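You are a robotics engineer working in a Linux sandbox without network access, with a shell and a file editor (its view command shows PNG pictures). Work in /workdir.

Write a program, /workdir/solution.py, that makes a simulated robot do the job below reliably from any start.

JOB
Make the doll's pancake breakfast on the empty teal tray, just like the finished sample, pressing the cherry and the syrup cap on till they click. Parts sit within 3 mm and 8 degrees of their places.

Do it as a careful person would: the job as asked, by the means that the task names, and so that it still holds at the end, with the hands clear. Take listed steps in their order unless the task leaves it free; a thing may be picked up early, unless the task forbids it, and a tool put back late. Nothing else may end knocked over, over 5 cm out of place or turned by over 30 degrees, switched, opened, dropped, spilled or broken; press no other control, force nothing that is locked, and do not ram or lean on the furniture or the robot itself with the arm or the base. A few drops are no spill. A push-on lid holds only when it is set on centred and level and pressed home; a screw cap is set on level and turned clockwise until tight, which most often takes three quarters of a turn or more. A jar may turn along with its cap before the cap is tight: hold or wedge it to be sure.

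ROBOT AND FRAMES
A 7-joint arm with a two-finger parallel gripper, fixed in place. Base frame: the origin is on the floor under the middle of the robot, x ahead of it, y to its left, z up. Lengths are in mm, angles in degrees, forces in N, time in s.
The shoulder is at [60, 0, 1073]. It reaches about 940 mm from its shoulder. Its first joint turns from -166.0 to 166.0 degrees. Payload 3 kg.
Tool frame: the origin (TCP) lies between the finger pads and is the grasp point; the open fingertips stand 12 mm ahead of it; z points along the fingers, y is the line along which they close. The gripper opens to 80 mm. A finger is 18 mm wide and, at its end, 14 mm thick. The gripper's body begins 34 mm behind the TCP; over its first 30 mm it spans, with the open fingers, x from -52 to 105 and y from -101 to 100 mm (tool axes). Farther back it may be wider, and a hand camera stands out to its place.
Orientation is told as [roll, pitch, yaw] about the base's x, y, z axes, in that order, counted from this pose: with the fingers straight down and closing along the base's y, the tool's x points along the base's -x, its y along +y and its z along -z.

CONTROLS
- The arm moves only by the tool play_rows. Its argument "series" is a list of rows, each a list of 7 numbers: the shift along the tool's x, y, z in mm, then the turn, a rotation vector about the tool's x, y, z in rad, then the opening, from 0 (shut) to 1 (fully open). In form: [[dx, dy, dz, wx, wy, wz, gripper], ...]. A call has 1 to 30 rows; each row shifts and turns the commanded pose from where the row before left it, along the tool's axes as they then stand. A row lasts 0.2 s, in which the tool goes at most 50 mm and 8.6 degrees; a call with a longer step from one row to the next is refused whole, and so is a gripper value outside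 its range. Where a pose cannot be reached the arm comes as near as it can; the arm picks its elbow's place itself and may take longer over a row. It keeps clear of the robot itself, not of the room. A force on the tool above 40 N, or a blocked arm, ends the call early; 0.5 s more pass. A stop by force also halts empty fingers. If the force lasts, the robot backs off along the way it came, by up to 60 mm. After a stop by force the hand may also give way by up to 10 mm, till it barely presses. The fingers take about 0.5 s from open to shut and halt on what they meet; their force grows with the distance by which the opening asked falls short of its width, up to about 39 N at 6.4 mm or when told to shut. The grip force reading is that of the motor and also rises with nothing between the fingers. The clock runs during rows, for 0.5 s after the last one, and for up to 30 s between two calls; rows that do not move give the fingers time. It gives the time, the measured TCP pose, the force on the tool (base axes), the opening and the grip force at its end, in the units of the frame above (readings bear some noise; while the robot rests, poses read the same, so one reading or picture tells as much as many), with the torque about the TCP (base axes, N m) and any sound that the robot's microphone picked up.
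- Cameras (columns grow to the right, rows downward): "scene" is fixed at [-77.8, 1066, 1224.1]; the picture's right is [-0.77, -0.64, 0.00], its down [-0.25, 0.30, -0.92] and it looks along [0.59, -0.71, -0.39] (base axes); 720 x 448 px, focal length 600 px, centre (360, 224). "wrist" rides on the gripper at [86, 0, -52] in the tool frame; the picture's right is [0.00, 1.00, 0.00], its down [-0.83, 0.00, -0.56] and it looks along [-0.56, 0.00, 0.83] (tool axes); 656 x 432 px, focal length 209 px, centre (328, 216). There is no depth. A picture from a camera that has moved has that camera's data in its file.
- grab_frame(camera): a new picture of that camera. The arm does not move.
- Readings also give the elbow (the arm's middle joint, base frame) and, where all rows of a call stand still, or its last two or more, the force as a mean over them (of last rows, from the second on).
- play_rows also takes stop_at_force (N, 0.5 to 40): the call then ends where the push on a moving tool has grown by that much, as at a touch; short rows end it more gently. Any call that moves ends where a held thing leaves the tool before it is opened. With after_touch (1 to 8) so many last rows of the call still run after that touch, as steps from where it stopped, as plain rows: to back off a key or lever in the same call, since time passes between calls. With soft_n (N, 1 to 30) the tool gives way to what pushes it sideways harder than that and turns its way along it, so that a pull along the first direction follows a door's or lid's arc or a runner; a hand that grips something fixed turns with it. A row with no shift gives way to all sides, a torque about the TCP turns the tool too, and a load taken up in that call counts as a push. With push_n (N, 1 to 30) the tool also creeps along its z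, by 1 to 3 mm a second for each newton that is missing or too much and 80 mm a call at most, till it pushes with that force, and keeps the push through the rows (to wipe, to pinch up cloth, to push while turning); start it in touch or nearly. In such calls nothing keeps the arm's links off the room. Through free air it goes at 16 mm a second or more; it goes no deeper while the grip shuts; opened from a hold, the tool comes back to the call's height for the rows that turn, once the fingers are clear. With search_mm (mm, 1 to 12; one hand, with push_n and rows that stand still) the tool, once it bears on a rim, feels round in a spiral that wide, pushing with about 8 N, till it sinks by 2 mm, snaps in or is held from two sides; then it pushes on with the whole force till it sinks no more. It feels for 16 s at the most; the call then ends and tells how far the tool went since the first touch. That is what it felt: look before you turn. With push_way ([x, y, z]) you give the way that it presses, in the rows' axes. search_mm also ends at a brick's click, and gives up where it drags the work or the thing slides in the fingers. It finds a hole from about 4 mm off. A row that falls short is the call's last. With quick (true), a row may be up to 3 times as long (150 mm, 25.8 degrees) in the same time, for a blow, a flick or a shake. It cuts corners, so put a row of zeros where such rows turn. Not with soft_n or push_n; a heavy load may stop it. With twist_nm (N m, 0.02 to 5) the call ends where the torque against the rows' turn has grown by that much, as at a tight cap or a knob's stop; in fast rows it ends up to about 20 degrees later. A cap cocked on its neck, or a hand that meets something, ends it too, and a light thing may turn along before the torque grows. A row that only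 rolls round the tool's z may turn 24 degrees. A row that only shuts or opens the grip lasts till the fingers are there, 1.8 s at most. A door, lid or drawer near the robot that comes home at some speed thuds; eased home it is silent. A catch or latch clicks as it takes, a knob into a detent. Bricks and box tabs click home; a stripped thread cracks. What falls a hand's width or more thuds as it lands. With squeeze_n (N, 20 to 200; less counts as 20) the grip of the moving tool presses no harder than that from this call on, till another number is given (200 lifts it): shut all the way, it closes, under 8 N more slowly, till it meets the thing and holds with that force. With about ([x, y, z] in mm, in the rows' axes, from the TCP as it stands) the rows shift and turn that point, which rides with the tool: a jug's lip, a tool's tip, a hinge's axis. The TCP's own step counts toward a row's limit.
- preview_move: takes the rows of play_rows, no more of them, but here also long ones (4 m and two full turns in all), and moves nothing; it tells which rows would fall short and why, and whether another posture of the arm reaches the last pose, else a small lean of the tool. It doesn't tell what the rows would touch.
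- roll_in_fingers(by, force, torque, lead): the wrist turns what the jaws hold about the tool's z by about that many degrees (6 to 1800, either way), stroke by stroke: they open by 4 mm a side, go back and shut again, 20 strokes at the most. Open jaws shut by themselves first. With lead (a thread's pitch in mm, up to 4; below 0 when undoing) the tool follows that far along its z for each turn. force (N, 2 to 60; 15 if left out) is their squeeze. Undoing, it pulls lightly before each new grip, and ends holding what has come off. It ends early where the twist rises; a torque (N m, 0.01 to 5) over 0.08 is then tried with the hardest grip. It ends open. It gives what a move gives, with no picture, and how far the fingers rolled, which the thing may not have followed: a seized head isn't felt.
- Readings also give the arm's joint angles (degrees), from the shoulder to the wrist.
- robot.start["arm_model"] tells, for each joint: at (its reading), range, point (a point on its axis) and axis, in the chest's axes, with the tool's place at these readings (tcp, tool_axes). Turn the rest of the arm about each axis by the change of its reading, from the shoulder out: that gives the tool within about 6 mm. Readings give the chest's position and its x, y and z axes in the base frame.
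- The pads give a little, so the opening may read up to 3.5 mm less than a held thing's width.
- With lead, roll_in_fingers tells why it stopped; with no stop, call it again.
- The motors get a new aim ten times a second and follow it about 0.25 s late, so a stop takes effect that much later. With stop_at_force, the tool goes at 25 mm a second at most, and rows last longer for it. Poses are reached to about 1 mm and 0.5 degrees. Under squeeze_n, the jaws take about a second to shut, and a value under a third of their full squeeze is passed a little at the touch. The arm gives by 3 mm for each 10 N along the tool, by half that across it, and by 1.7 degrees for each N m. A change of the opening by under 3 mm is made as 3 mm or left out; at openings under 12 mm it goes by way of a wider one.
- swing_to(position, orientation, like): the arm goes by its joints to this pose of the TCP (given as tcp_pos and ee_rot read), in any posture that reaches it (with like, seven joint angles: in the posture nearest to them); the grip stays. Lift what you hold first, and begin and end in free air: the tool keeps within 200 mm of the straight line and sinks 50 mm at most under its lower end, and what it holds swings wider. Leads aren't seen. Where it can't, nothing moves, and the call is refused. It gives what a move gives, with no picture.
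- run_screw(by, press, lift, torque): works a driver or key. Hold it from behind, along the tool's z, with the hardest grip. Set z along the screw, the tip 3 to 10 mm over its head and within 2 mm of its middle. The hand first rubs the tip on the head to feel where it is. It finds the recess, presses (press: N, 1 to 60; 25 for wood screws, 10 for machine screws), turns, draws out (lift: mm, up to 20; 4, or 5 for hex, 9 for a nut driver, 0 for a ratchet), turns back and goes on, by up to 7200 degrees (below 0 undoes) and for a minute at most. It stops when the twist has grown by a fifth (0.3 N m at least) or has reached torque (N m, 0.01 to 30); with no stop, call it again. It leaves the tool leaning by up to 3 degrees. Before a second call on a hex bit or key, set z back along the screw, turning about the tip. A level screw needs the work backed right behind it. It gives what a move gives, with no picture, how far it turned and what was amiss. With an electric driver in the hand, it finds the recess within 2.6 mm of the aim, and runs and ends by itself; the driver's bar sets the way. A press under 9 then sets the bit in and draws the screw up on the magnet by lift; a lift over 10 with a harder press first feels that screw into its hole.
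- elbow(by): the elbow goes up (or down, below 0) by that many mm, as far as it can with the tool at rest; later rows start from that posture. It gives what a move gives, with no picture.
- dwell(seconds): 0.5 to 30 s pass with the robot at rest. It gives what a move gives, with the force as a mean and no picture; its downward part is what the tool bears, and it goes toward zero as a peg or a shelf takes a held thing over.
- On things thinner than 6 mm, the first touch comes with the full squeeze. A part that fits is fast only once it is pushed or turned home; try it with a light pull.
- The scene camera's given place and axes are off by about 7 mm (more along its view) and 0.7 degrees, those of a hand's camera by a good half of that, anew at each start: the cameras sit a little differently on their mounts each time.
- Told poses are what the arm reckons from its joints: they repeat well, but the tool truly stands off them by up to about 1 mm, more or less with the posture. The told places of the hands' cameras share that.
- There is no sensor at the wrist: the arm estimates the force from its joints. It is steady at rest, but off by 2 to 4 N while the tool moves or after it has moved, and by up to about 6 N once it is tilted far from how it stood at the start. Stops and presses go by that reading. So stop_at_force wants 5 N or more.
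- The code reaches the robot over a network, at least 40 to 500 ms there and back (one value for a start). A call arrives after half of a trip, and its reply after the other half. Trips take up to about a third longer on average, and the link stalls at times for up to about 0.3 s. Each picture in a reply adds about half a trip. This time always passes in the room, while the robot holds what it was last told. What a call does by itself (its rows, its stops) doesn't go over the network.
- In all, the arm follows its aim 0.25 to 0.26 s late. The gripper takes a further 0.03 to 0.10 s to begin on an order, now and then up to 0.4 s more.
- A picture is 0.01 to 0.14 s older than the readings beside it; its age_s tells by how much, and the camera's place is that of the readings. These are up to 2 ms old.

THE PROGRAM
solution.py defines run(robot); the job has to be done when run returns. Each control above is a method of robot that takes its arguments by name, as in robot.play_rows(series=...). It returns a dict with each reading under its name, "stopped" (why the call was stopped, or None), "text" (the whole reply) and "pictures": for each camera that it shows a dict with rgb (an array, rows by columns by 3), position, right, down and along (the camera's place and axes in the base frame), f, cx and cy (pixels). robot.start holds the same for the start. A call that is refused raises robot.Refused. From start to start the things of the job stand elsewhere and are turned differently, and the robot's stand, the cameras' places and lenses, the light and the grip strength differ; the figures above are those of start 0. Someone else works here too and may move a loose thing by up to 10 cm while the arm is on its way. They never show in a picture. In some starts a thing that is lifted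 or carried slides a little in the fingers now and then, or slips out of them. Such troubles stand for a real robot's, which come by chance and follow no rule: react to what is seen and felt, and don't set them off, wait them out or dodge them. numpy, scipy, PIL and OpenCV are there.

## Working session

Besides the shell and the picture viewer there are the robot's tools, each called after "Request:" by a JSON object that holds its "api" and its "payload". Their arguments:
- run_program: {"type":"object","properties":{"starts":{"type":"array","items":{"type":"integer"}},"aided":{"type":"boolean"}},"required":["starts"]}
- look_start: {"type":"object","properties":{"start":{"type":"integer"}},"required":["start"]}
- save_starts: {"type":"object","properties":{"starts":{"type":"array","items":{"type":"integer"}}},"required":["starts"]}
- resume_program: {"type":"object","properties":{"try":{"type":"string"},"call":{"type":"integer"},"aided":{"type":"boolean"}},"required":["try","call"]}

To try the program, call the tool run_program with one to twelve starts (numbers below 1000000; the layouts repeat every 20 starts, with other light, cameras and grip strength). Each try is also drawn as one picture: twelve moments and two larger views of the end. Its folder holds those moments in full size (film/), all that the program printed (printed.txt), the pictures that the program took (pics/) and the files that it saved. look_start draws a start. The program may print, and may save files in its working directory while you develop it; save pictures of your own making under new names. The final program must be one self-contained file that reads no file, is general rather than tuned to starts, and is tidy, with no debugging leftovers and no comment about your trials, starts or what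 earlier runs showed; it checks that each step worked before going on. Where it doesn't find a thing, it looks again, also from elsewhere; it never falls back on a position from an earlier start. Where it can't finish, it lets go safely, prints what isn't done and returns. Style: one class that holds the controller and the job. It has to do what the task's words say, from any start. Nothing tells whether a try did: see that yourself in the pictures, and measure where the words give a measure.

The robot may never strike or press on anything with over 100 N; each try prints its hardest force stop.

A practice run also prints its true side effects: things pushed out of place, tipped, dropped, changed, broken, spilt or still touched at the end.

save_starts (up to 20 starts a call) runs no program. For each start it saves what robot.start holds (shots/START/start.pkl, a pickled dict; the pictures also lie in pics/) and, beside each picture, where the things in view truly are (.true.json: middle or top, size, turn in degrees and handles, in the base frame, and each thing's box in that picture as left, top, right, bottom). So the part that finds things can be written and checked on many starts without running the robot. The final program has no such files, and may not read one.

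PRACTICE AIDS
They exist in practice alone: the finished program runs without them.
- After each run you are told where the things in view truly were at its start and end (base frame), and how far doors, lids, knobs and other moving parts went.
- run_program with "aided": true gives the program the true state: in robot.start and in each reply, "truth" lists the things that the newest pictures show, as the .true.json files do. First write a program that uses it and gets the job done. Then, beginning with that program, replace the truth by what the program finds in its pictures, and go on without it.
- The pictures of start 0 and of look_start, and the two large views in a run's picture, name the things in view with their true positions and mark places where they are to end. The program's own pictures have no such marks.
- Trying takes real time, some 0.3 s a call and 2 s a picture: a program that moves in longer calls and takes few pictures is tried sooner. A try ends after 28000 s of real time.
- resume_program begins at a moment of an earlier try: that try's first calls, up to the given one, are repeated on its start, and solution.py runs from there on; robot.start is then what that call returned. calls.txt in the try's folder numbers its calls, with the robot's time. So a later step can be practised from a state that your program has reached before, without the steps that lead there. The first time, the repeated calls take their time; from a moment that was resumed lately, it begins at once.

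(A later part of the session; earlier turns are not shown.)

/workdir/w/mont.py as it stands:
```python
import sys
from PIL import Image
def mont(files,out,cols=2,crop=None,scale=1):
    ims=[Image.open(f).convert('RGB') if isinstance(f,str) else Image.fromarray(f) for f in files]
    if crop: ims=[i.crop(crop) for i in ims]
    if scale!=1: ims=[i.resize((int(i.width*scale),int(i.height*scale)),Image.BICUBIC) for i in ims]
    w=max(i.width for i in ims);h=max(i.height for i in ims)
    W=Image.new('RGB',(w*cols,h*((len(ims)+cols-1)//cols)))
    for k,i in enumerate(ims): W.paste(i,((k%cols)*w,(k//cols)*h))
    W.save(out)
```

Request:
{"api": "run_program", "payload": {"starts": [10], "aided": true}}

```text
start 10: the program ran to its end; ended at 172 s after 170 calls; force stops 0; side effects: none; picture: runs/004_start10/film.png
truly, at the start (base frame, mm): doll breakfast tray middle [411.0, 406.0, 799.0], turned -46.0 degrees; large foam pancake middle [308.0, 527.0, 764.0], turned -125.0 degrees; large foam pancake middle [447.0, 202.0, 764.0], turned -19.0 degrees; medium foam pancake middle [608.0, 199.0, 764.0], turned -28.0 degrees; medium foam pancake middle [339.0, 309.0, 764.0], turned -66.0 degrees; small foam pancake middle [555.0, 124.0, 764.0], turned -70.0 degrees; small foam pancake middle [564.0, 324.0, 764.0], turned 91.0 degrees; foam cream swirl middle [237.0, 368.0, 765.0], turned 118.0 degrees; toy strawberry middle [295.0, 356.0, 770.0], turned -105.0 degrees; toy strawberry middle [417.0, 266.0, 770.0], turned 66.0 degrees; toy strawberry middle [256.0, 448.0, 770.0], turned 37.0 degrees; doll egg cup middle [747.0, 166.0, 770.0], turned 11.0 degrees; toy egg middle [475.0, 107.0, 771.0], turned -69.0 degrees; toy juice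 tumbler middle [668.0, 256.0, 776.0], turned -65.0 degrees; toy syrup bottle middle [545.0, 247.0, 781.0], turned 177.0 degrees; toy cherry middle [302.0, 258.0, 768.0], turned -48.0 degrees
truly, at the end (base frame, mm): doll breakfast tray middle [411.0, 406.0, 799.0], turned -46.0 degrees; large foam pancake middle [308.0, 527.0, 764.0], turned -125.0 degrees; large foam pancake middle [447.0, 202.0, 764.0], turned -19.0 degrees; medium foam pancake middle [608.0, 199.0, 764.0], turned -28.0 degrees; medium foam pancake middle [339.0, 309.0, 764.0], turned -66.0 degrees; small foam pancake middle [555.0, 124.0, 764.0], turned -70.0 degrees; small foam pancake middle [564.0, 324.0, 764.0], turned 91.0 degrees; foam cream swirl middle [237.0, 368.0, 765.0], turned 118.0 degrees; toy strawberry middle [295.0, 356.0, 770.0], turned -105.0 degrees; toy strawberry middle [417.0, 266.0, 770.0], turned 66.0 degrees; toy strawberry middle [256.0, 448.0, 770.0], turned 37.0 degrees; doll egg cup middle [747.0, 166.0, 770.0], turned 11.0 degrees; toy egg middle [475.0, 107.0, 771.0], turned -69.0 degrees; toy juice tumbler middle [668.0, 256.0, 776.0], turned -65.0 degrees; toy syrup bottle middle [545.0, 247.0, 781.0], turned 177.0 degrees; toy cherry middle [302.0, 258.0, 768.0], turned -48.0 degrees
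o [747. 166. 860.] err [ 0.2 -0.1  0.2] [0.   0.   0.02] F [0.5, 0.2, 0.9] w 80.1 0.1 None t 138.6 []
go [766.4 170.7 822. ] err [-0.54  0.7  -0.7 ] [-0.02  0.1   0.02] F [0.8, -0.7, 0.3] w 80.1 0.1 None t 139.8 []
go [747. 166. 890.] err [ 0.1 -0.3  0.5] [-0.02  0.1   0.02] F [1.6, 1.1, -0.3] w 80.1 0.0 None t 141.2 []
go [475. 107. 890.] err [ 0.3  0.7 -0.8] [-0.19 -0.05 -0.36] F [1.5, 0.9, 1.1] w 80.1 0.0 None t 143.3 []
go [513.7 117.  860. ] err [-0.23  0.91  0.4 ] [ 0.03 -0.1   0.04] F [1.1, -1.0, 1.3] w 80.1 0.1 None t 145.0 []
go [475. 107. 860.] err [ 0.5 -0.3  0. ] [0.39 0.1  0.04] F [1.9, -0.9, 0.8] w 80.1 0.0 None t 146.8 []
go [494.4 112.  822. ] err [-0.57 -0.29 -0.3 ] [-0.07 -0.12  0.14] F [0.3, -0.1, -0.2] w 80.1 0.0 None t 148.0 []
go [475. 107. 890.] err [0.6 0.  0.4] [-0.22  0.05 -0.06] F [0.7, -1.0, -1.6] w 80.1 0.1 None t 149.2 []
go [668. 256. 890.] err [-0.7  0.4 -0.2] [-0.12  0.28  0.07] F [1.2, -0.4, -1.8] w 80.1 0.0 None t 151.2 []
go [704.9 271.5 860. ] err [ 0.13 -0.32 -0.1 ] [ 0.16 -0.37  0.07] F [0.2, 1.0, 0.9] w 80.1 0.0 None t 152.9 []
go [668. 256. 860.] err [0.  0.2 1.1] [ 0.01  0.22 -0.13] F [-0.6, -0.2, 0.4] w 80.1 0.0 None t 154.7 []
go [686.4 263.8 822. ] err [ 0.27 -0.06 -0.9 ] [ 0.05  0.13 -0.13] F [-1.1, 1.4, 0.0] w 80.1 0.1 None t 155.9 []
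go [668. 256. 890.] err [-0.3 -0.1  1.2] [ 0.08 -0.18  0.27] F [0.7, -0.3, -0.4] w 80.1 0.2 None t 157.3 []
go [545. 247. 890.] err [ 0.3  0.7 -0.9] [-0.13  0.04 -0.19] F [1.6, -0.6, 0.0] w 80.1 0.0 None t 158.6 []
go [580.6 265.2 860. ] err [-0.24 -0.45  0.2 ] [0.03 0.13 0.27] F [-1.0, 0.3, 1.3] w 80.1 0.0 None t 160.3 []
go [545. 247. 860.] err [ 0.3  0.7 -0.1] [ 0.05 -0.09  0.01] F [-1.0, 0.0, 2.1] w 80.1 0.1 None t 162.1 []
go [562.8 256.1 822. ] err [ 0.58 -0.08 -0.2 ] [-0.05  0.09  0.01] F [1.2, -2.1, -0.1] w 80.1 0.1 None t 163.3 []
go [545. 247. 890.] err [-0.7 -0.3  0. ] [ 0.05 -0.09  0.01] F [-0.6, 1.1, 0.8] w 80.1 0.0 None t 164.5 []
go [302. 258. 890.] err [-0.3  0.7 -0.7] [-0.13 -0.29 -0.13] F [2.5, -0.5, 0.6] w 80.1 0.1 None t 166.4 []
go [329.4 287.2 860. ] err [ 0.43 -0.07  0.2 ] [-0.01  0.13 -0.08] F [0.4, -0.5, 2.5] w 80.1 0.0 None t 168.0 []
go [302. 258. 860.] err [-0.6  0.  -0.6] [-0.07 -0.07 -0.23] F [-0.1, 0.6, -1.0] w 80.1 0.1 None t 169.8 []
go [315.7 272.6 822. ] err [-0.08  0.31  0.2 ] [-0.14 -0.    0.27] F [1.0, 0.3, 0.0] w 80.1 0.0 None t 171.1 []
go [302. 258. 890.] err [ 0.4 -0.6  0.3] [0.21 0.08 0.27] F [0.8, -1.9, -0.4] w 80.1 0.0 None t 172.3 []
```

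```bash
cd /workdir; cut -c1-170 runs/004_start10/printed.txt | sed -n 1,36p; cd w; python3 -c "
from mont import *
import pickle
L=pickle.load(open('../runs/004_start10/log.pkl','rb'))
print([(i,l['tag']) for i,l in enumerate(L)])
mont([L[i]['pic']['rgb'] for i in (1,3,5,7)],'a.png',2,(180,240,480,400),2.6)
"
```

```text
go [440.6 435.6 908.4] err [ 0.14  0.34 -0.7 ] [ 0.1   0.25 -0.07] F [-0.1, 0.7, 0.8] w 80.1 0.2 None t 2.4 []
grip 80 80.1 0.1 [-0.2, 0.7, 0.9] [440.9, 435.6, 907.8] None 3.6
grip 65 65.0 0.1 [-0.1, 0.7, 0.9] [440.9, 435.6, 907.8] None 5.0
grip 50 50.1 0.1 [-0.1, 0.7, 0.8] [440.9, 435.6, 907.8] None 6.5
grip 35 35.0 0.1 [-0.1, 0.8, 0.9] [440.9, 435.6, 907.8] None 7.9
grip 20 19.9 0.0 [-0.1, 0.7, 0.9] [440.9, 435.6, 907.8] None 9.1
grip 10 10.1 0.0 [-0.1, 0.6, 0.9] [440.9, 435.6, 907.8] None 10.5
grip 0 0.0 20.5 [-0.1, 0.6, 0.9] [440.9, 435.6, 907.8] None 11.9
grip 80 80.1 0.2 [-0.1, 0.7, 0.9] [440.9, 435.6, 907.8] None 13.5
go [432.  398.4 884. ] err [ 0.3  -0.36  0.19] [ 0.09 -0.03 -0.14] F [1.9, 0.7, 0.5] w 80.1 0.1 None t 16.2 []
go [411. 406. 870.] err [-0.7 -0.1 -0.7] [-0.1  -0.28  0.  ] F [0.8, 1.1, -1.1] w 80.1 0.0 None t 18.1 []
go [426.8 421.8 884. ] err [0.1  0.   0.99] [0.05 0.34 0.28] F [1.1, -0.4, 1.3] w 80.1 0.1 None t 20.9 []
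go [411. 406. 870.] err [0.  0.2 0.1] [-0.07 -0.21  0.1 ] F [2.0, 0.6, 0.0] w 80.1 0.1 None t 22.8 []
go [403.4 427.  884. ] err [ 0.44 -0.1  -0.01] [ 0.16  0.15 -0.14] F [-0.5, -0.5, 0.2] w 80.1 0.0 None t 25.6 []
go [411. 406. 870.] err [-0.4  0.   0.3] [-0.06 -0.13  0.2 ] F [1.9, -0.9, 0.6] w 80.1 0.1 None t 27.2 []
go [390.  413.6 884. ] err [-0.5   0.26 -0.01] [-0.1   0.25 -0.08] F [1.7, -0.2, -0.7] w 80.1 0.0 None t 29.6 []
go [411. 406. 870.] err [ 1.2 -0.4  0.1] [-0.07 -0.19 -0.1 ] F [1.4, -0.4, -0.9] w 80.1 0.1 None t 31.2 []
go [392.7 393.2 884. ] err [-0.7   0.22 -0.51] [ 0.34 -0.01  0.02] F [1.0, -0.6, -0.9] w 80.1 0.2 None t 33.8 []
go [411. 406. 870.] err [ 0.3 -0.3  0.8] [-0.44 -0.07 -0.1 ] F [1.1, -1.4, 0.4] w 80.1 0.0 None t 35.7 []
go [411.3 405.7 870.8] err [-0.1  0.4 -0.3] [ 0.02  0.14 -0.1 ] F [1.8, 0.1, 0.8] w 80.1 0.2 None t 36.7 []
go [411.6 405.7 870.8] err [ 0.3 -0.5 -0.5] [ 0.02  0.14 -0.1 ] F [2.0, 0.7, 0.7] w 80.1 0.1 None t 37.5 []
go [411.9 405.7 870.8] err [-0.3  0.2  0.6] [ 0.2  -0.11  0.3 ] F [0.3, 0.6, -0.2] w 80.1 0.0 None t 38.3 []
go [411.9 406.  870.8] err [0.3 0.4 0.1] [ 0.2  -0.11  0.3 ] F [-0.4, 0.9, 0.0] w 80.1 0.1 None t 39.2 []
go [411.9 406.3 870.8] err [-0.1 -0.5 -1.1] [-0.36 -0.01 -0.3 ] F [1.2, 0.4, 0.5] w 80.1 0.1 None t 40.1 []
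go [411.3 405.7 870.8] err [0.2 0.6 1. ] [ 0.19  0.25 -0.3 ] F [1.2, -0.5, 1.0] w 80.1 0.1 None t 40.9 []
go [411.3 405.7 870.8] err [-0.3 -0.3 -0.4] [-0.22 -0.03  0.2 ] F [1.3, -0.2, 0.2] w 80.1 0.1 None t 41.8 []
go [411.3 405.7 870.3] err [ 0.6  0.2 -0.1] [ 0.07 -0.44  0.2 ] F [2.5, -0.1, -0.5] w 80.1 0.1 None t 42.6 []
go [411.3 405.7 869.8] err [-0.2 -0.5  0.2] [ 0.19  0.25 -0.3 ] F [2.1, -1.1, -1.0] w 80.1 0.0 None t 43.4 []
go [413.3 405.7 869.8] err [ 0.1  0.  -0.7] [-0.28  0.05  0.2 ] F [0.9, 1.0, -0.3] w 80.1 0.0 None t 44.2 []
go [413.3 405.7 869.8] err [-1.1  1.   0.8] [ 0.48 -0.15  0.2 ] F [0.1, 0.1, -0.9] w 80.1 0.0 None t 45.1 []
go [411. 406. 870.] err [ 0.8 -0.6 -0.7] [-0.27  0.17 -0.3 ] F [-0.9, 0.8, 1.5] w 80.1 0.2 None t 47.9 []
go [411. 406. 870.] err [-0.6  0.4  0. ] [-0.07  0.07 -0.1 ] F [1.1, -0.5, 0.8] w 80.1 0.1 None t 50.7 []
go [460.5 356.5 870. ] err [ 0.5 -0.3  0.1] [ 0.28 -0.14  0.3 ] F [2.2, 0.3, -0.5] w 80.1 0.1 None t 51.8 []
go [460.5 356.5 870. ] err [ 0.6 -0.1  0.8] [-0.42 -0.14 -0.1 ] F [0.5, -0.5, -0.4] w 80.1 0.1 None t 54.8 []
go [460.5 356.5 815. ] err [-0.1  0.6 -0.7] [ 0.    0.14 -0.3 ] F [-0.3, -0.1, -0.6] w 80.1 0.0 None t 56.0 []
go [481.7 377.7 805. ] err [-0.41 -0.42 -0.1 ] [0.07 0.07 0.2 ] F [0.3, -0.3, 1.3] w 80.1 0.1 None t 57.2 []
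[(0, 'tray'), (1, 'finger80'), (2, 'finger65'), (3, 'finger50'), (4, 'finger35'), (5, 'finger20'), (6, 'finger10'), (7, 'finger0'), (8, 'tray'), (9, 'tray'), (10, 'tray'), (11, 'tray'), (12, 'tray'), (13, 'tray'), (14, 'tray'), (15, 'tray'), (16, 'tray'), (17, 'tray'), (18, 'tray low'), (19, 'tray low'), (20, 'tray low'), (21, 'tray low'), (22, 'tray low'), (23, 'spindle'), (24, 'spindle'), (25, 'spindle'), (26, 'sample'), (27, 'sample'), (28, 'sample'), (29, 'sample'), (30, 'sample'), (31, 'sample low'), (32, 'sample low'), (33, 'sample low'), (34, 'large foam pancake'), (35, 'large foam pancake'), (36, 'large foam pancake'), (37, 'medium foam pancake'), (38, 'medium foam pancake'), (39, 'medium foam pancake'), (40, 'small foam pancake'), (41, 'small foam pancake'), (42, 'small foam pancake'), (43, 'foam cream swirl'), (44, 'foam cream swirl'), (45, 'foam cream swirl'), (46, 'toy strawberry'), (47, 'toy strawberry'), (48, 'toy strawberry'), (49, 'doll egg cup'), (50, 'doll egg cup'), (51, 'doll egg cup'), (52, 'toy egg'), (53, 'toy egg'), (54, 'toy egg'), (55, 'toy juice tumbler'), (56, 'toy juice tumbler'), (57, 'toy juice tumbler'), (58, 'toy syrup bottle'), (59, 'toy syrup bottle'), (60, 'toy syrup bottle'), (61, 'toy cherry'), (62, 'toy cherry'), (63, 'toy cherry')]
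```

View /workdir/w/a.png

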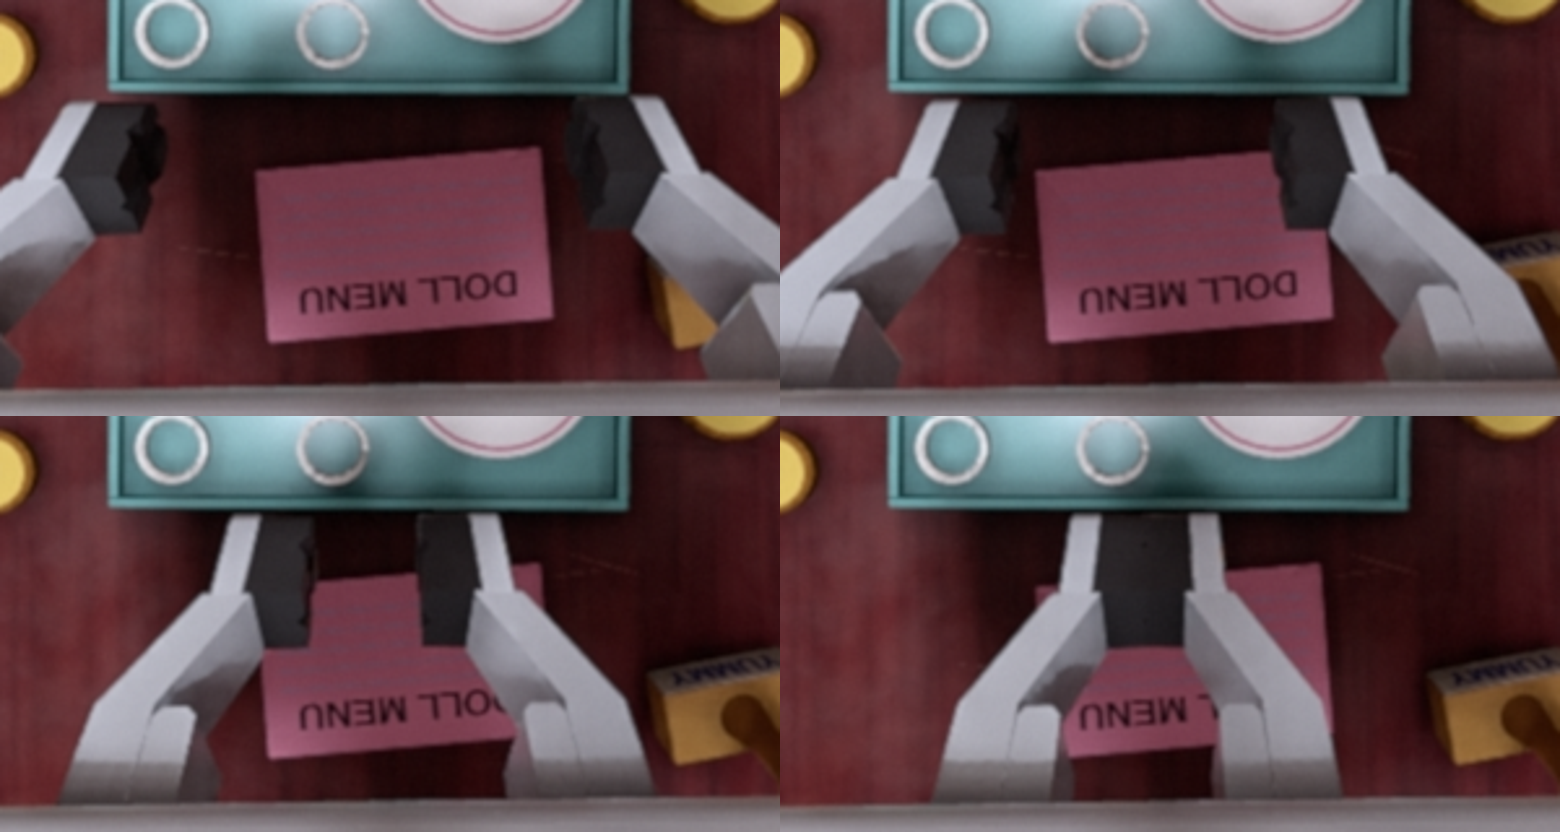

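```bash
cd /workdir/w; python3 -c "
from mont import *
import pickle
L=pickle.load(open('../runs/004_start10/log.pkl','rb'))
mont([L[i]['pic']['rgb'] for i in (19,22,23,31)],'a.png',2,(128,60,528,360),2)
import numpy as np
def proj(pic,P):
    d=np.array(P)-pic['position']; return pic['cx']+pic['f']*d@pic['right']/(d@pic['along']), pic['cy']+pic['f']*d@pic['down']/(d@pic['along'])
ims=[]
import cv2
for i in [34,36,40,42,43,45,46,48,49,51,52,54,55,57,58,60,61,63]:
    l=L[i]; t=[t for t in l['o']['truth'] if t['name']==l['tag']][0]
    u,v=proj(l['pic'],t['centre']); u=int(u);v=int(v)
    ims.append(cv2.resize((255*(l['pic']['rgb'][v-44:v+44,u-44:u+44]/255.)**.7).astype('uint8'),None,fx=3,fy=3,interpolation=cv2.INTER_CUBIC))
mont(ims,'b.png',6)
"
```

```text
(no output)
```

View /workdir/w/a.png

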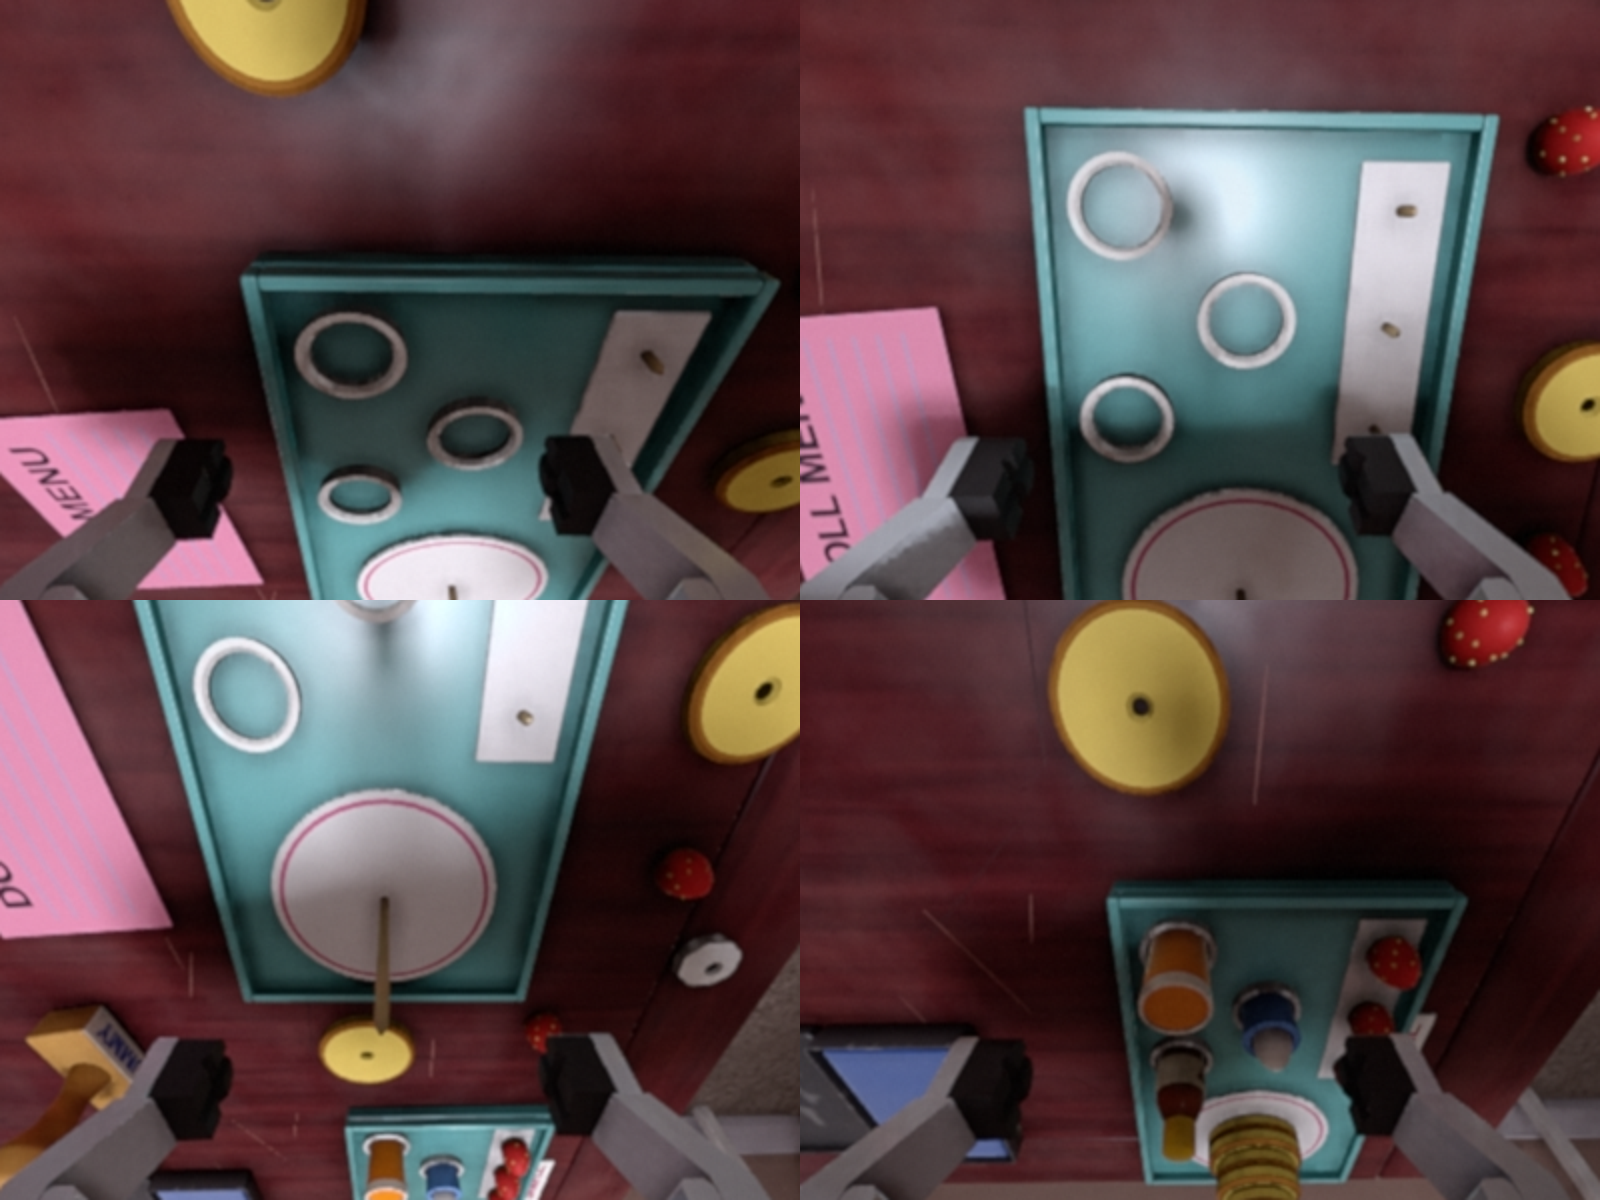

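View /workdir/w/b.png

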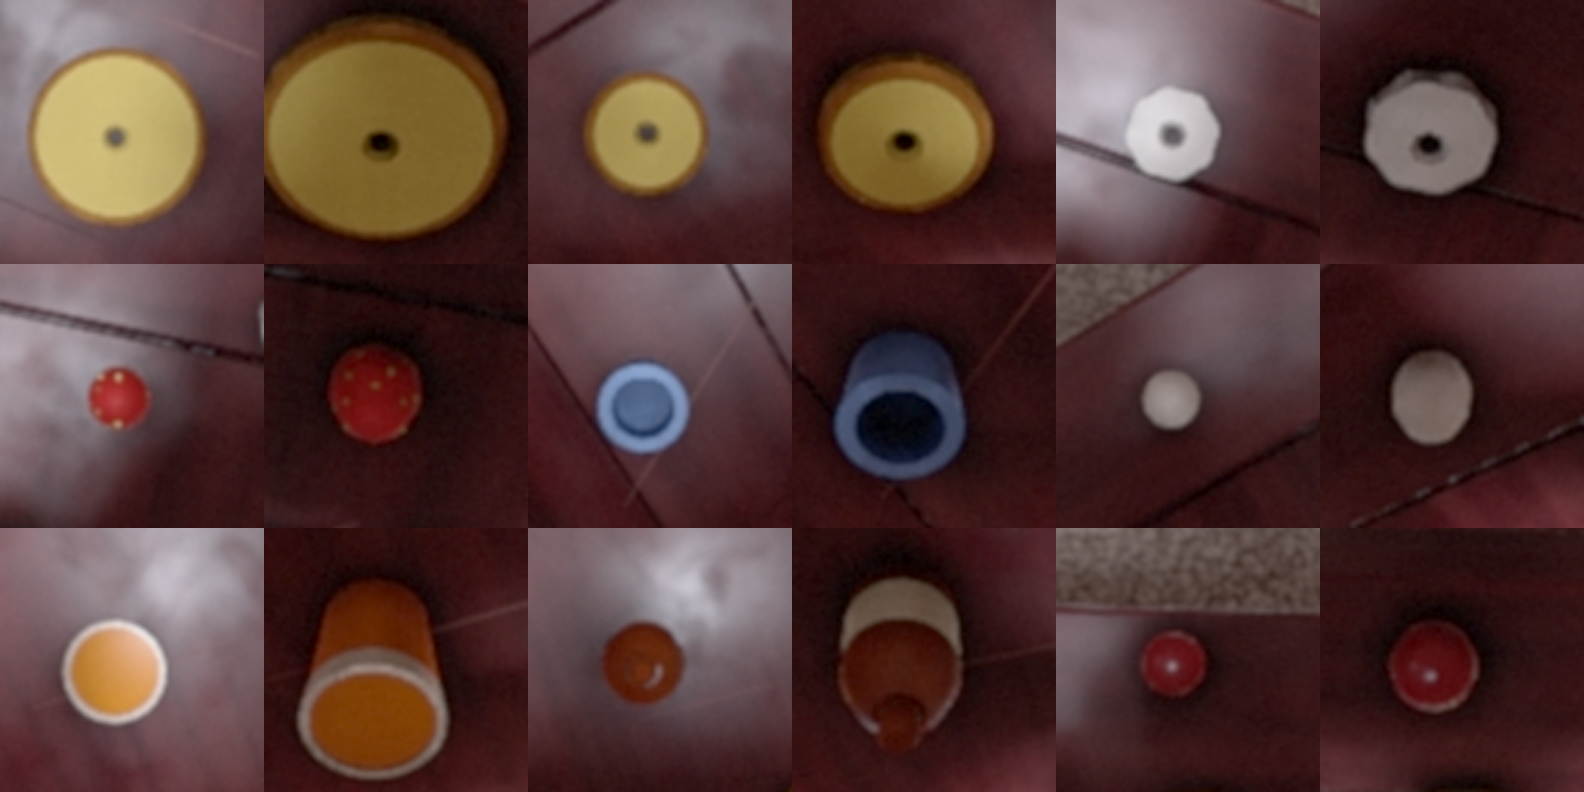

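```bash
cd /workdir/w; cat > ut.py <<'EOF'
import numpy as np, pickle, cv2
from mont import mont
def load(r): return pickle.load(open(f'../runs/{r}/log.pkl','rb'))
def proj(pic,P):
    d=np.array(P,float)-pic['position']; z=d@pic['along']
    return np.stack([pic['cx']+pic['f']*(d@pic['right'])/z, pic['cy']+pic['f']*(d@pic['down'])/z],-1)
def ortho(pic,c,yaw,z,hx,hy,s=4):
    a=np.radians(yaw); u=np.array([np.cos(a),np.sin(a),0]); v=np.array([-np.sin(a),np.cos(a),0])
    X,Y=np.meshgrid(np.arange(-hx,hx,1/s),np.arange(hy,-hy,-1/s))
    P=np.array([c[0],c[1],z])+X[...,None]*u+Y[...,None]*v
    m=(proj(pic,P)-.5).astype('float32')
    return cv2.remap(pic['rgb'],m[...,0],m[...,1],cv2.INTER_CUBIC)
EOF
python3 -c "
from ut import *
L=load('004_start10')
ims=[]
for i in (1,10,12,16):
    im=ortho(L[i]['pic'],(411,406),-46,768,125,80,3)
    for x in range(-120,121,20): cv2.line(im,((x+125)*3,0),((x+125)*3,8),(255,255,0)); cv2.putText(im,str(x),((x+125)*3-10,20),0,.35,(255,255,0))
    for y in range(-60,61,20): cv2.line(im,(0,(80-y)*3),(8,(80-y)*3),(255,255,0)); cv2.putText(im,str(y),(10,(80-y)*3+4),0,.35,(255,255,0))
    ims.append(im)
mont(ims,'a.png',2)
"
```

```text
(no output)
```

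View /workdir/w/a.png

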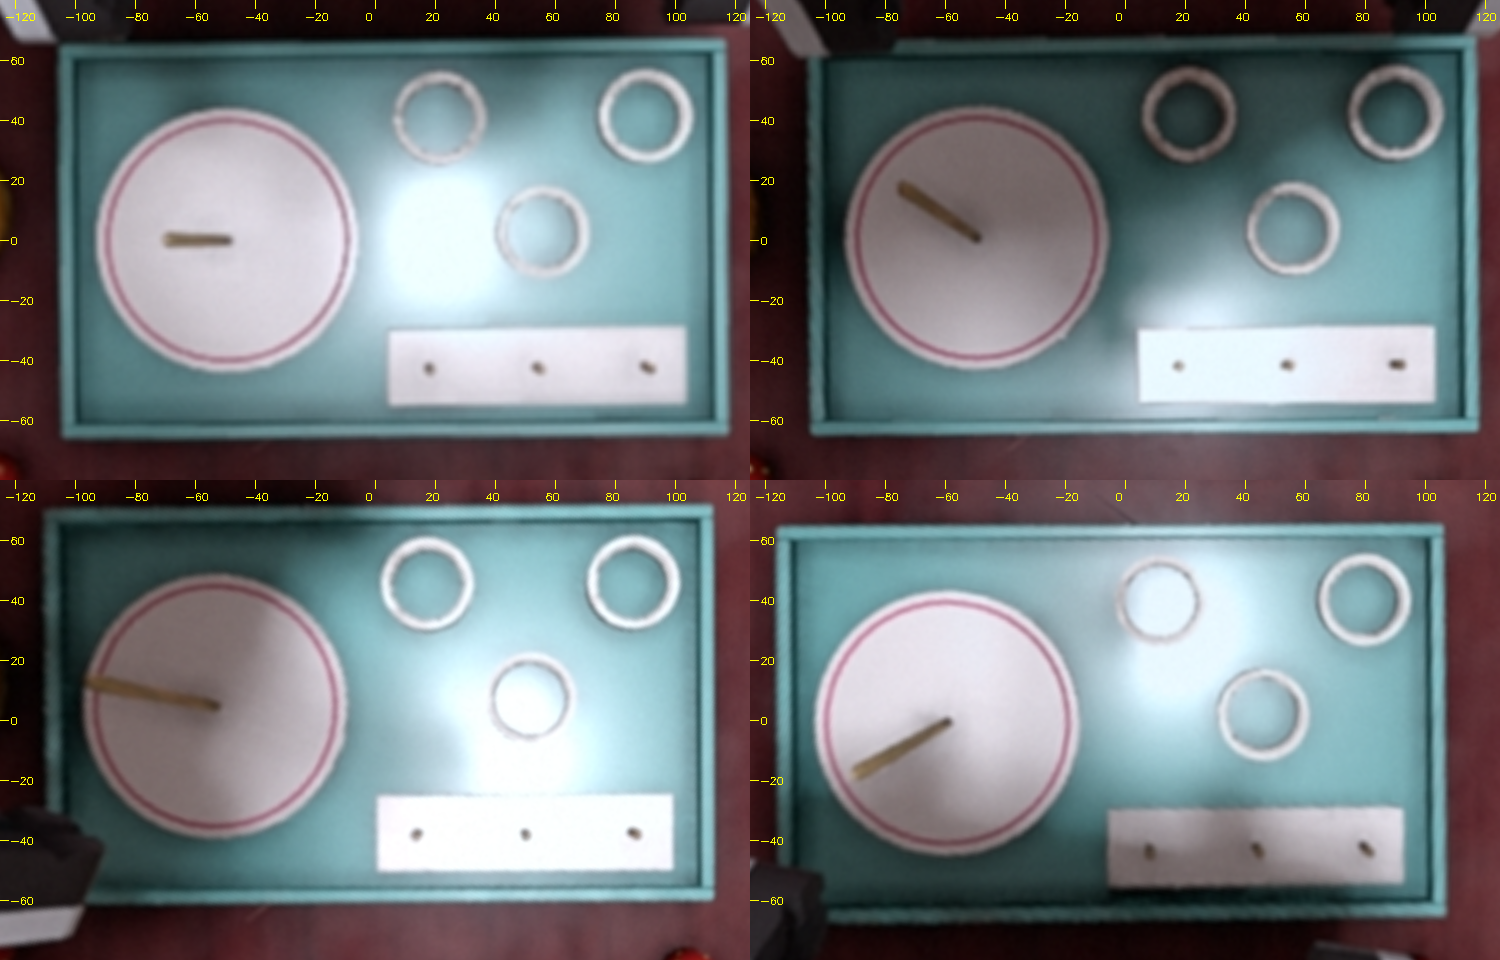

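```bash
cd /workdir/w; cat > ba.py <<'EOF'
from ut import *
from scipy.optimize import least_squares
from scipy.spatial.transform import Rotation as Rot
from scipy.ndimage import gaussian_filter1d
import sys
A=np.radians(34.1)
def camM(pic): return np.array([pic['right'],pic['down'],pic['along']]).T
def ortho_n(M):
    U,_,V=np.linalg.svd(M); return U@V
M0=dict(px=-55,py=0,pr=40,pz=8, r1x=16,r1y=40,r1r=14,r2x=84,r2y=40,r2r=14,r3x=50,r3y=2,r3r=14,rz=8, u0=-1,u1=98,v0=-55,v1=-30,sz=7, hu=110,hv=65,hz=12,k1=0,df=0)
def model(m):
    P=[];N=[];K=[]
    def circ(cx,cy,r,z,n,k):
        a=np.linspace(0,2*np.pi,n,endpoint=False); nn=np.c_[np.cos(a),np.sin(a),0*a]
        P.append(np.array([cx,cy,z])+r*nn); N.append(nn); K.extend([k]*n)
    def rect(u0,u1,v0,v1,z,nu,nv,k):
        for a,b,nn,n in (((u0,v0),(u1,v0),(0,-1,0),nu),((u0,v1),(u1,v1),(0,1,0),nu),((u0,v0),(u0,v1),(-1,0,0),nv),((u1,v0),(u1,v1),(1,0,0),nv)):
            t=(np.arange(n)+1)/(n+1); P.append(np.c_[np.outer(1-t,a)+np.outer(t,b),np.full(n,z)]); N.append(np.tile(nn,(n,1))); K.extend([k]*n)
    circ(m['px'],m['py'],m['pr'],m['pz'],72,0)
    for i in '123': circ(m[f'r{i}x'],m[f'r{i}y'],m[f'r{i}r'],m['rz'],24,1)
    rect(m['u0'],m['u1'],m['v0'],m['v1'],m['sz'],24,6,2)
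    rect(-m['hu'],m['hu'],-m['hv'],m['hv'],m['hz'],30,18,3)
    return np.vstack(P),np.vstack(N).astype(float),np.array(K)
def cam(pic,mount,dv):
    M=ortho_n(camM(pic)); return pic['position']+M@mount[:3]+dv[:3], Rot.from_rotvec(dv[3:]/100).as_matrix()@M@Rot.from_rotvec(mount[3:]/100).as_matrix()
def place(P,t):
    return Rot.from_euler('z',t[3],degrees=True).apply(P)+t[:3]
def pr(P,c,M,f,m):
    d=(P-c)@M; x=d[:,:2]/d[:,2:]
    x=x*(1+m['k1']/100*(x**2).sum(1,keepdims=True))
    return x*(f+m['df'])+[327.5,215.5]
def samp(img,uv):
    uv=uv.astype('float32'); return cv2.remap(img,uv[...,0],uv[...,1],cv2.INTER_CUBIC,borderMode=cv2.BORDER_REPLICATE)
def measure(pic,c,M,t,m,rng):
    P,N,K=model(m); Pw=place(P,t); Nw=place(N,t)-t[:3]; Tw=np.cross([0,0,1],Nw)
    f=pic['f']; uv=pr(Pw,c,M,f,m); tg=pr(Pw+Tw*.1,c,M,f,m)-uv; tg/=np.linalg.norm(tg,axis=1)[:,None]
    n=np.c_[tg[:,1],-tg[:,0]]; o=pr(Pw+Nw*.1,c,M,f,m)-uv; sc=(n*o).sum(1); n*=np.sign(sc)[:,None]; sc=np.abs(sc)*10
    rgb=pic['rgb'].astype('float32'); s=np.arange(-rng-4,rng+4.01,.25)
    G=uv[:,None]+s[None,:,None]*n[:,None]
    pf=sum(samp(rgb,G+k*tg[:,None]) for k in (-1,0,1))/3
    ch=(pf[...,0]-pf[...,1])/(pf.mean((1,2))[:,None]+20)
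    ridge=-gaussian_filter1d(ch,4,axis=1,order=2)*16*2; step=gaussian_filter1d(ch,3,axis=1,order=1)*4*2
    ridge2=-gaussian_filter1d(ch,6,axis=1,order=2)*36*2
    R=np.where(K[:,None]==0,ridge,np.where(K[:,None]==1,ridge2,np.where(K[:,None]==2,-step,step)))
    R[:,np.abs(s)>rng]=-9
    j=R.argmax(1); i=np.arange(len(j)); a,b,cc=R[i,j-1],R[i,j],R[i,j+1]
    ok=(a>-9)&(cc>-9)&(b>.04)&(uv[:,0]>6)&(uv[:,0]<650)&(uv[:,1]>6)&(uv[:,1]<385)&((Pw-c)@M[:,2]>20)
    ok&=~((K==3)&(((c-Pw)*Nw).sum(1)>0))
    ok&=~((uv[:,1]>265)&(np.abs(uv[:,0]-328)>70)&(np.abs(uv[:,0]-328)<130+(uv[:,1]-265)))
    d=s[j]+.25*.5*(a-cc)/(a-2*b+cc-1e-9)
    return np.where(ok)[0],(uv+d[:,None]*n)[ok],n[ok]
def run(pics,t,m,free,mount=np.zeros(6),sig=(.3,.1),rngs=(9,6,4,3,2,2),show=True):
    nv=len(pics); dv=np.zeros((nv,6)); m=dict(m); t=np.array(t,float)
    for it,rng in enumerate(rngs):
        obs=[measure(p,*cam(p,mount,dv[i]),t,m,rng) for i,p in enumerate(pics)]
        fr=free if it>=2 else []
        def unpack(x):
            mm=dict(m); mm.update(zip(fr,x[10:10+len(fr)])); return x[:4],x[4:10],mm,x[10+len(fr):].reshape(nv,6)
        def res(x):
            t,mo,mm,dv=unpack(x); Pw=place(model(mm)[0],t); r=[]
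            for i,p in enumerate(pics):
                k,q,n=obs[i]; e=((pr(Pw[k],*cam(p,mo,dv[i]),p['f'],mm)-q)*n).sum(1); s_=max(.25,rng/8)
                r.append(np.sign(e)*np.sqrt(np.log1p((e/s_)**2)))
            return np.concatenate(r+[(dv/np.r_[[sig[0]]*3,[sig[1]]*3]).ravel()*(2 if it>=2 else 20)])
        x=least_squares(res,np.r_[t,mount,[m[k] for k in fr],dv.ravel()],max_nfev=12).x
        t,mount,m,dv=unpack(x)
    if show:
        print('tray',t.round(2),'mount',mount.round(2)); print({k:round(float(v),2) for k,v in m.items()}); print(dv.round(2))
        P,N,K=model(m); Pw=place(P,t); E=[];KK=[]
        for i,p in enumerate(pics):
            k,q,n=obs[i]; E.append(((pr(Pw[k],*cam(p,mount,dv[i]),p['f'],m)-q)*n).sum(1)); KK.append(K[k])
        E=np.concatenate(E);KK=np.concatenate(KK)
        print([(k,int((KK==k).sum()),round(1.48*np.median(np.abs(E[KK==k])),3)) for k in range(4)])
    return t,mount,m,dv
if __name__=='__main__':
    L=load('004_start10'); pics=[L[i]['pic'] for i in [1]+list(range(8,26))]
    t,mo,m,dv=run(pics[:11],[411,406,760,-46],M0,[],show=True)
    free=[k for k in M0 if k not in ('hz',)]
    t,mo,m,dv=run(pics,t,m,free,mo,rngs=(4,3,3,2,2))
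    pickle.dump((t,mo,m,dv),open('ba10.pkl','wb'))
EOF
time python3 ba.py
```

```text
tray [411.51 405.68 765.69 -46.4 ] mount [ 3.37  0.14 -6.17  0.04  0.68  1.55]
{'px': -55.0, 'py': 0.0, 'pr': 40.0, 'pz': 8.0, 'r1x': 16.0, 'r1y': 40.0, 'r1r': 14.0, 'r2x': 84.0, 'r2y': 40.0, 'r2r': 14.0, 'r3x': 50.0, 'r3y': 2.0, 'r3r': 14.0, 'rz': 8.0, 'u0': -1.0, 'u1': 98.0, 'v0': -55.0, 'v1': -30.0, 'sz': 7.0, 'hu': 110.0, 'hv': 65.0, 'hz': 12.0, 'k1': 0.0, 'df': 0.0}
[[-0.1  -0.05 -0.32 -0.03 -0.   -0.01]
 [ 0.01  0.24  0.07  0.03 -0.05 -0.  ]
 [ 0.06 -0.02 -0.22 -0.03 -0.08  0.02]
 [ 0.06  0.08 -0.01  0.01 -0.03 -0.01]
 [-0.02 -0.31  0.73 -0.01 -0.13  0.06]
 [ 0.01  0.02  0.02 -0.02 -0.05  0.07]
 [ 0.17  0.15 -0.41 -0.04 -0.1  -0.01]
 [-0.07 -0.07 -0.1  -0.04 -0.03 -0.02]
 [-0.08 -0.11 -0.14 -0.09 -0.01 -0.04]
 [-0.01  0.03  0.24 -0.04 -0.05 -0.02]
 [-0.02  0.04  0.13 -0.03 -0.03 -0.06]]
[(0, 790, np.float64(0.31)), (1, 738, np.float64(0.881)), (2, 528, np.float64(1.039)), (3, 901, np.float64(0.296))]
tray [411.52 405.6  764.13 -45.91] mount [ 3.    0.35 -6.5   0.18  0.88  0.62]
{'px': -54.95, 'py': 0.02, 'pr': 39.96, 'pz': 10.17, 'r1x': 15.87, 'r1y': 39.92, 'r1r': 13.44, 'r2x': 83.45, 'r2y': 39.77, 'r2r': 13.15, 'r3x': 49.72, 'r3y': 2.02, 'r3r': 13.44, 'rz': 10.09, 'u0': -2.42, 'u1': 98.29, 'v0': -56.28, 'v1': -29.63, 'sz': 7.68, 'hu': 110.17, 'hv': 65.24, 'hz': 12.0, 'k1': -0.15, 'df': 1.02}
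[[-0.06 -0.03 -0.26 -0.04  0.   -0.06]
 [ 0.05  0.18  0.02  0.04 -0.02 -0.03]
 [ 0.17 -0.04 -0.43 -0.01 -0.02 -0.  ]
 [ 0.02  0.07 -0.11  0.01 -0.01 -0.01]
 [-0.03  0.01  0.11 -0.   -0.02  0.03]
 [-0.11  0.09  0.06 -0.01  0.01  0.01]
 [-0.04  0.1   0.02 -0.   -0.04 -0.03]
 [-0.13  0.09 -0.07 -0.    0.   -0.01]
 [-0.03 -0.09 -0.17 -0.04 -0.05  0.04]
 [-0.04  0.15  0.19  0.02 -0.    0.01]
 [-0.19 -0.04  0.02 -0.02 -0.04 -0.08]
 [ 0.15 -0.12  0.17  0.01  0.02 -0.01]
 [ 0.11 -0.02  0.05  0.02 -0.   -0.01]
 [ 0.22 -0.3   0.24  0.02  0.01  0.01]
 [-0.09  0.07 -0.04  0.01 -0.03  0.  ]
 [ 0.08 -0.08  0.08 -0.01 -0.01  0.02]
 [ 0.02  0.15  0.14  0.03 -0.   -0.01]
 [ 0.1   0.07  0.01  0.04 -0.07  0.08]
 [-0.2  -0.27 -0.01  0.01  0.04  0.04]]
[(0, 1267, np.float64(0.084)), (1, 1190, np.float64(0.303)), (2, 977, np.float64(0.198)), (3, 1379, np.float64(0.154))]
real	0m30.926s
user	0m47.358s
sys	0m0.481s
```

```bash
cd /workdir/w; cat > t1.py <<'EOF'
from ba import *
L=load('004_start10')
o=np.array([l['R'].T@(l['pic']['position']-l['p']) for l in L]); print(np.median(o,0),o.std(0))
Ms=np.array([l['R'].T@camM(l['pic']) for l in L]); print(np.median(Ms,0).round(5))
t,mo,m,dv=pickle.load(open('ba10.pkl','rb'))
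Mn=ortho_n(np.median(Ms,0)); c=np.median(o,0)+Mn@mo[:3]; M=Mn@Rot.from_rotvec(mo[3:]/100).as_matrix(); print(c)
ims=[]
for i,w in ((1,80),(4,35),(7,0)):
  for sg in (-1,1):
    Y,Z=np.meshgrid(np.arange(-5,35,1/12),np.arange(18,-32,-1/12))
    P=np.stack([9+0*Y,sg*(w/2+Y),Z],-1).reshape(-1,3)
    uv=pr(P,c,M,208.7,M0).reshape(*Y.shape,2)
    im=(255*(samp(L[i]['pic']['rgb'],uv)/255.)**.7).astype('uint8')
    for y in range(0,35,5): cv2.line(im,((y+5)*12,0),((y+5)*12,600),(255,255,0) if y%10==0 else (90,90,0)); cv2.putText(im,str(y),((y+5)*12+2,12),0,.4,(255,255,0))
    for z in range(15,-32,-5): cv2.line(im,(0,(18-z)*12),(480,(18-z)*12),(255,255,0) if z%10==0 else (90,90,0)); cv2.putText(im,str(z),(2,(18-z)*12-2),0,.4,(255,255,0))
    ims.append(im)
mont([ims[i] for i in (0,2,4,1,3,5)],'a.png',3)
EOF
python3 t1.py
```

```text
[ 86.53400953  -0.17279523 -52.54839205] [0.32924337 0.22685638 0.23568871]
[[-1.0000e-03 -8.2684e-01 -5.6246e-01]
 [ 1.0000e+00 -9.2000e-04 -4.3000e-04]
 [-1.8000e-04 -5.6243e-01  8.2681e-01]]
[ 89.90147809   2.82694231 -58.11831969]
```

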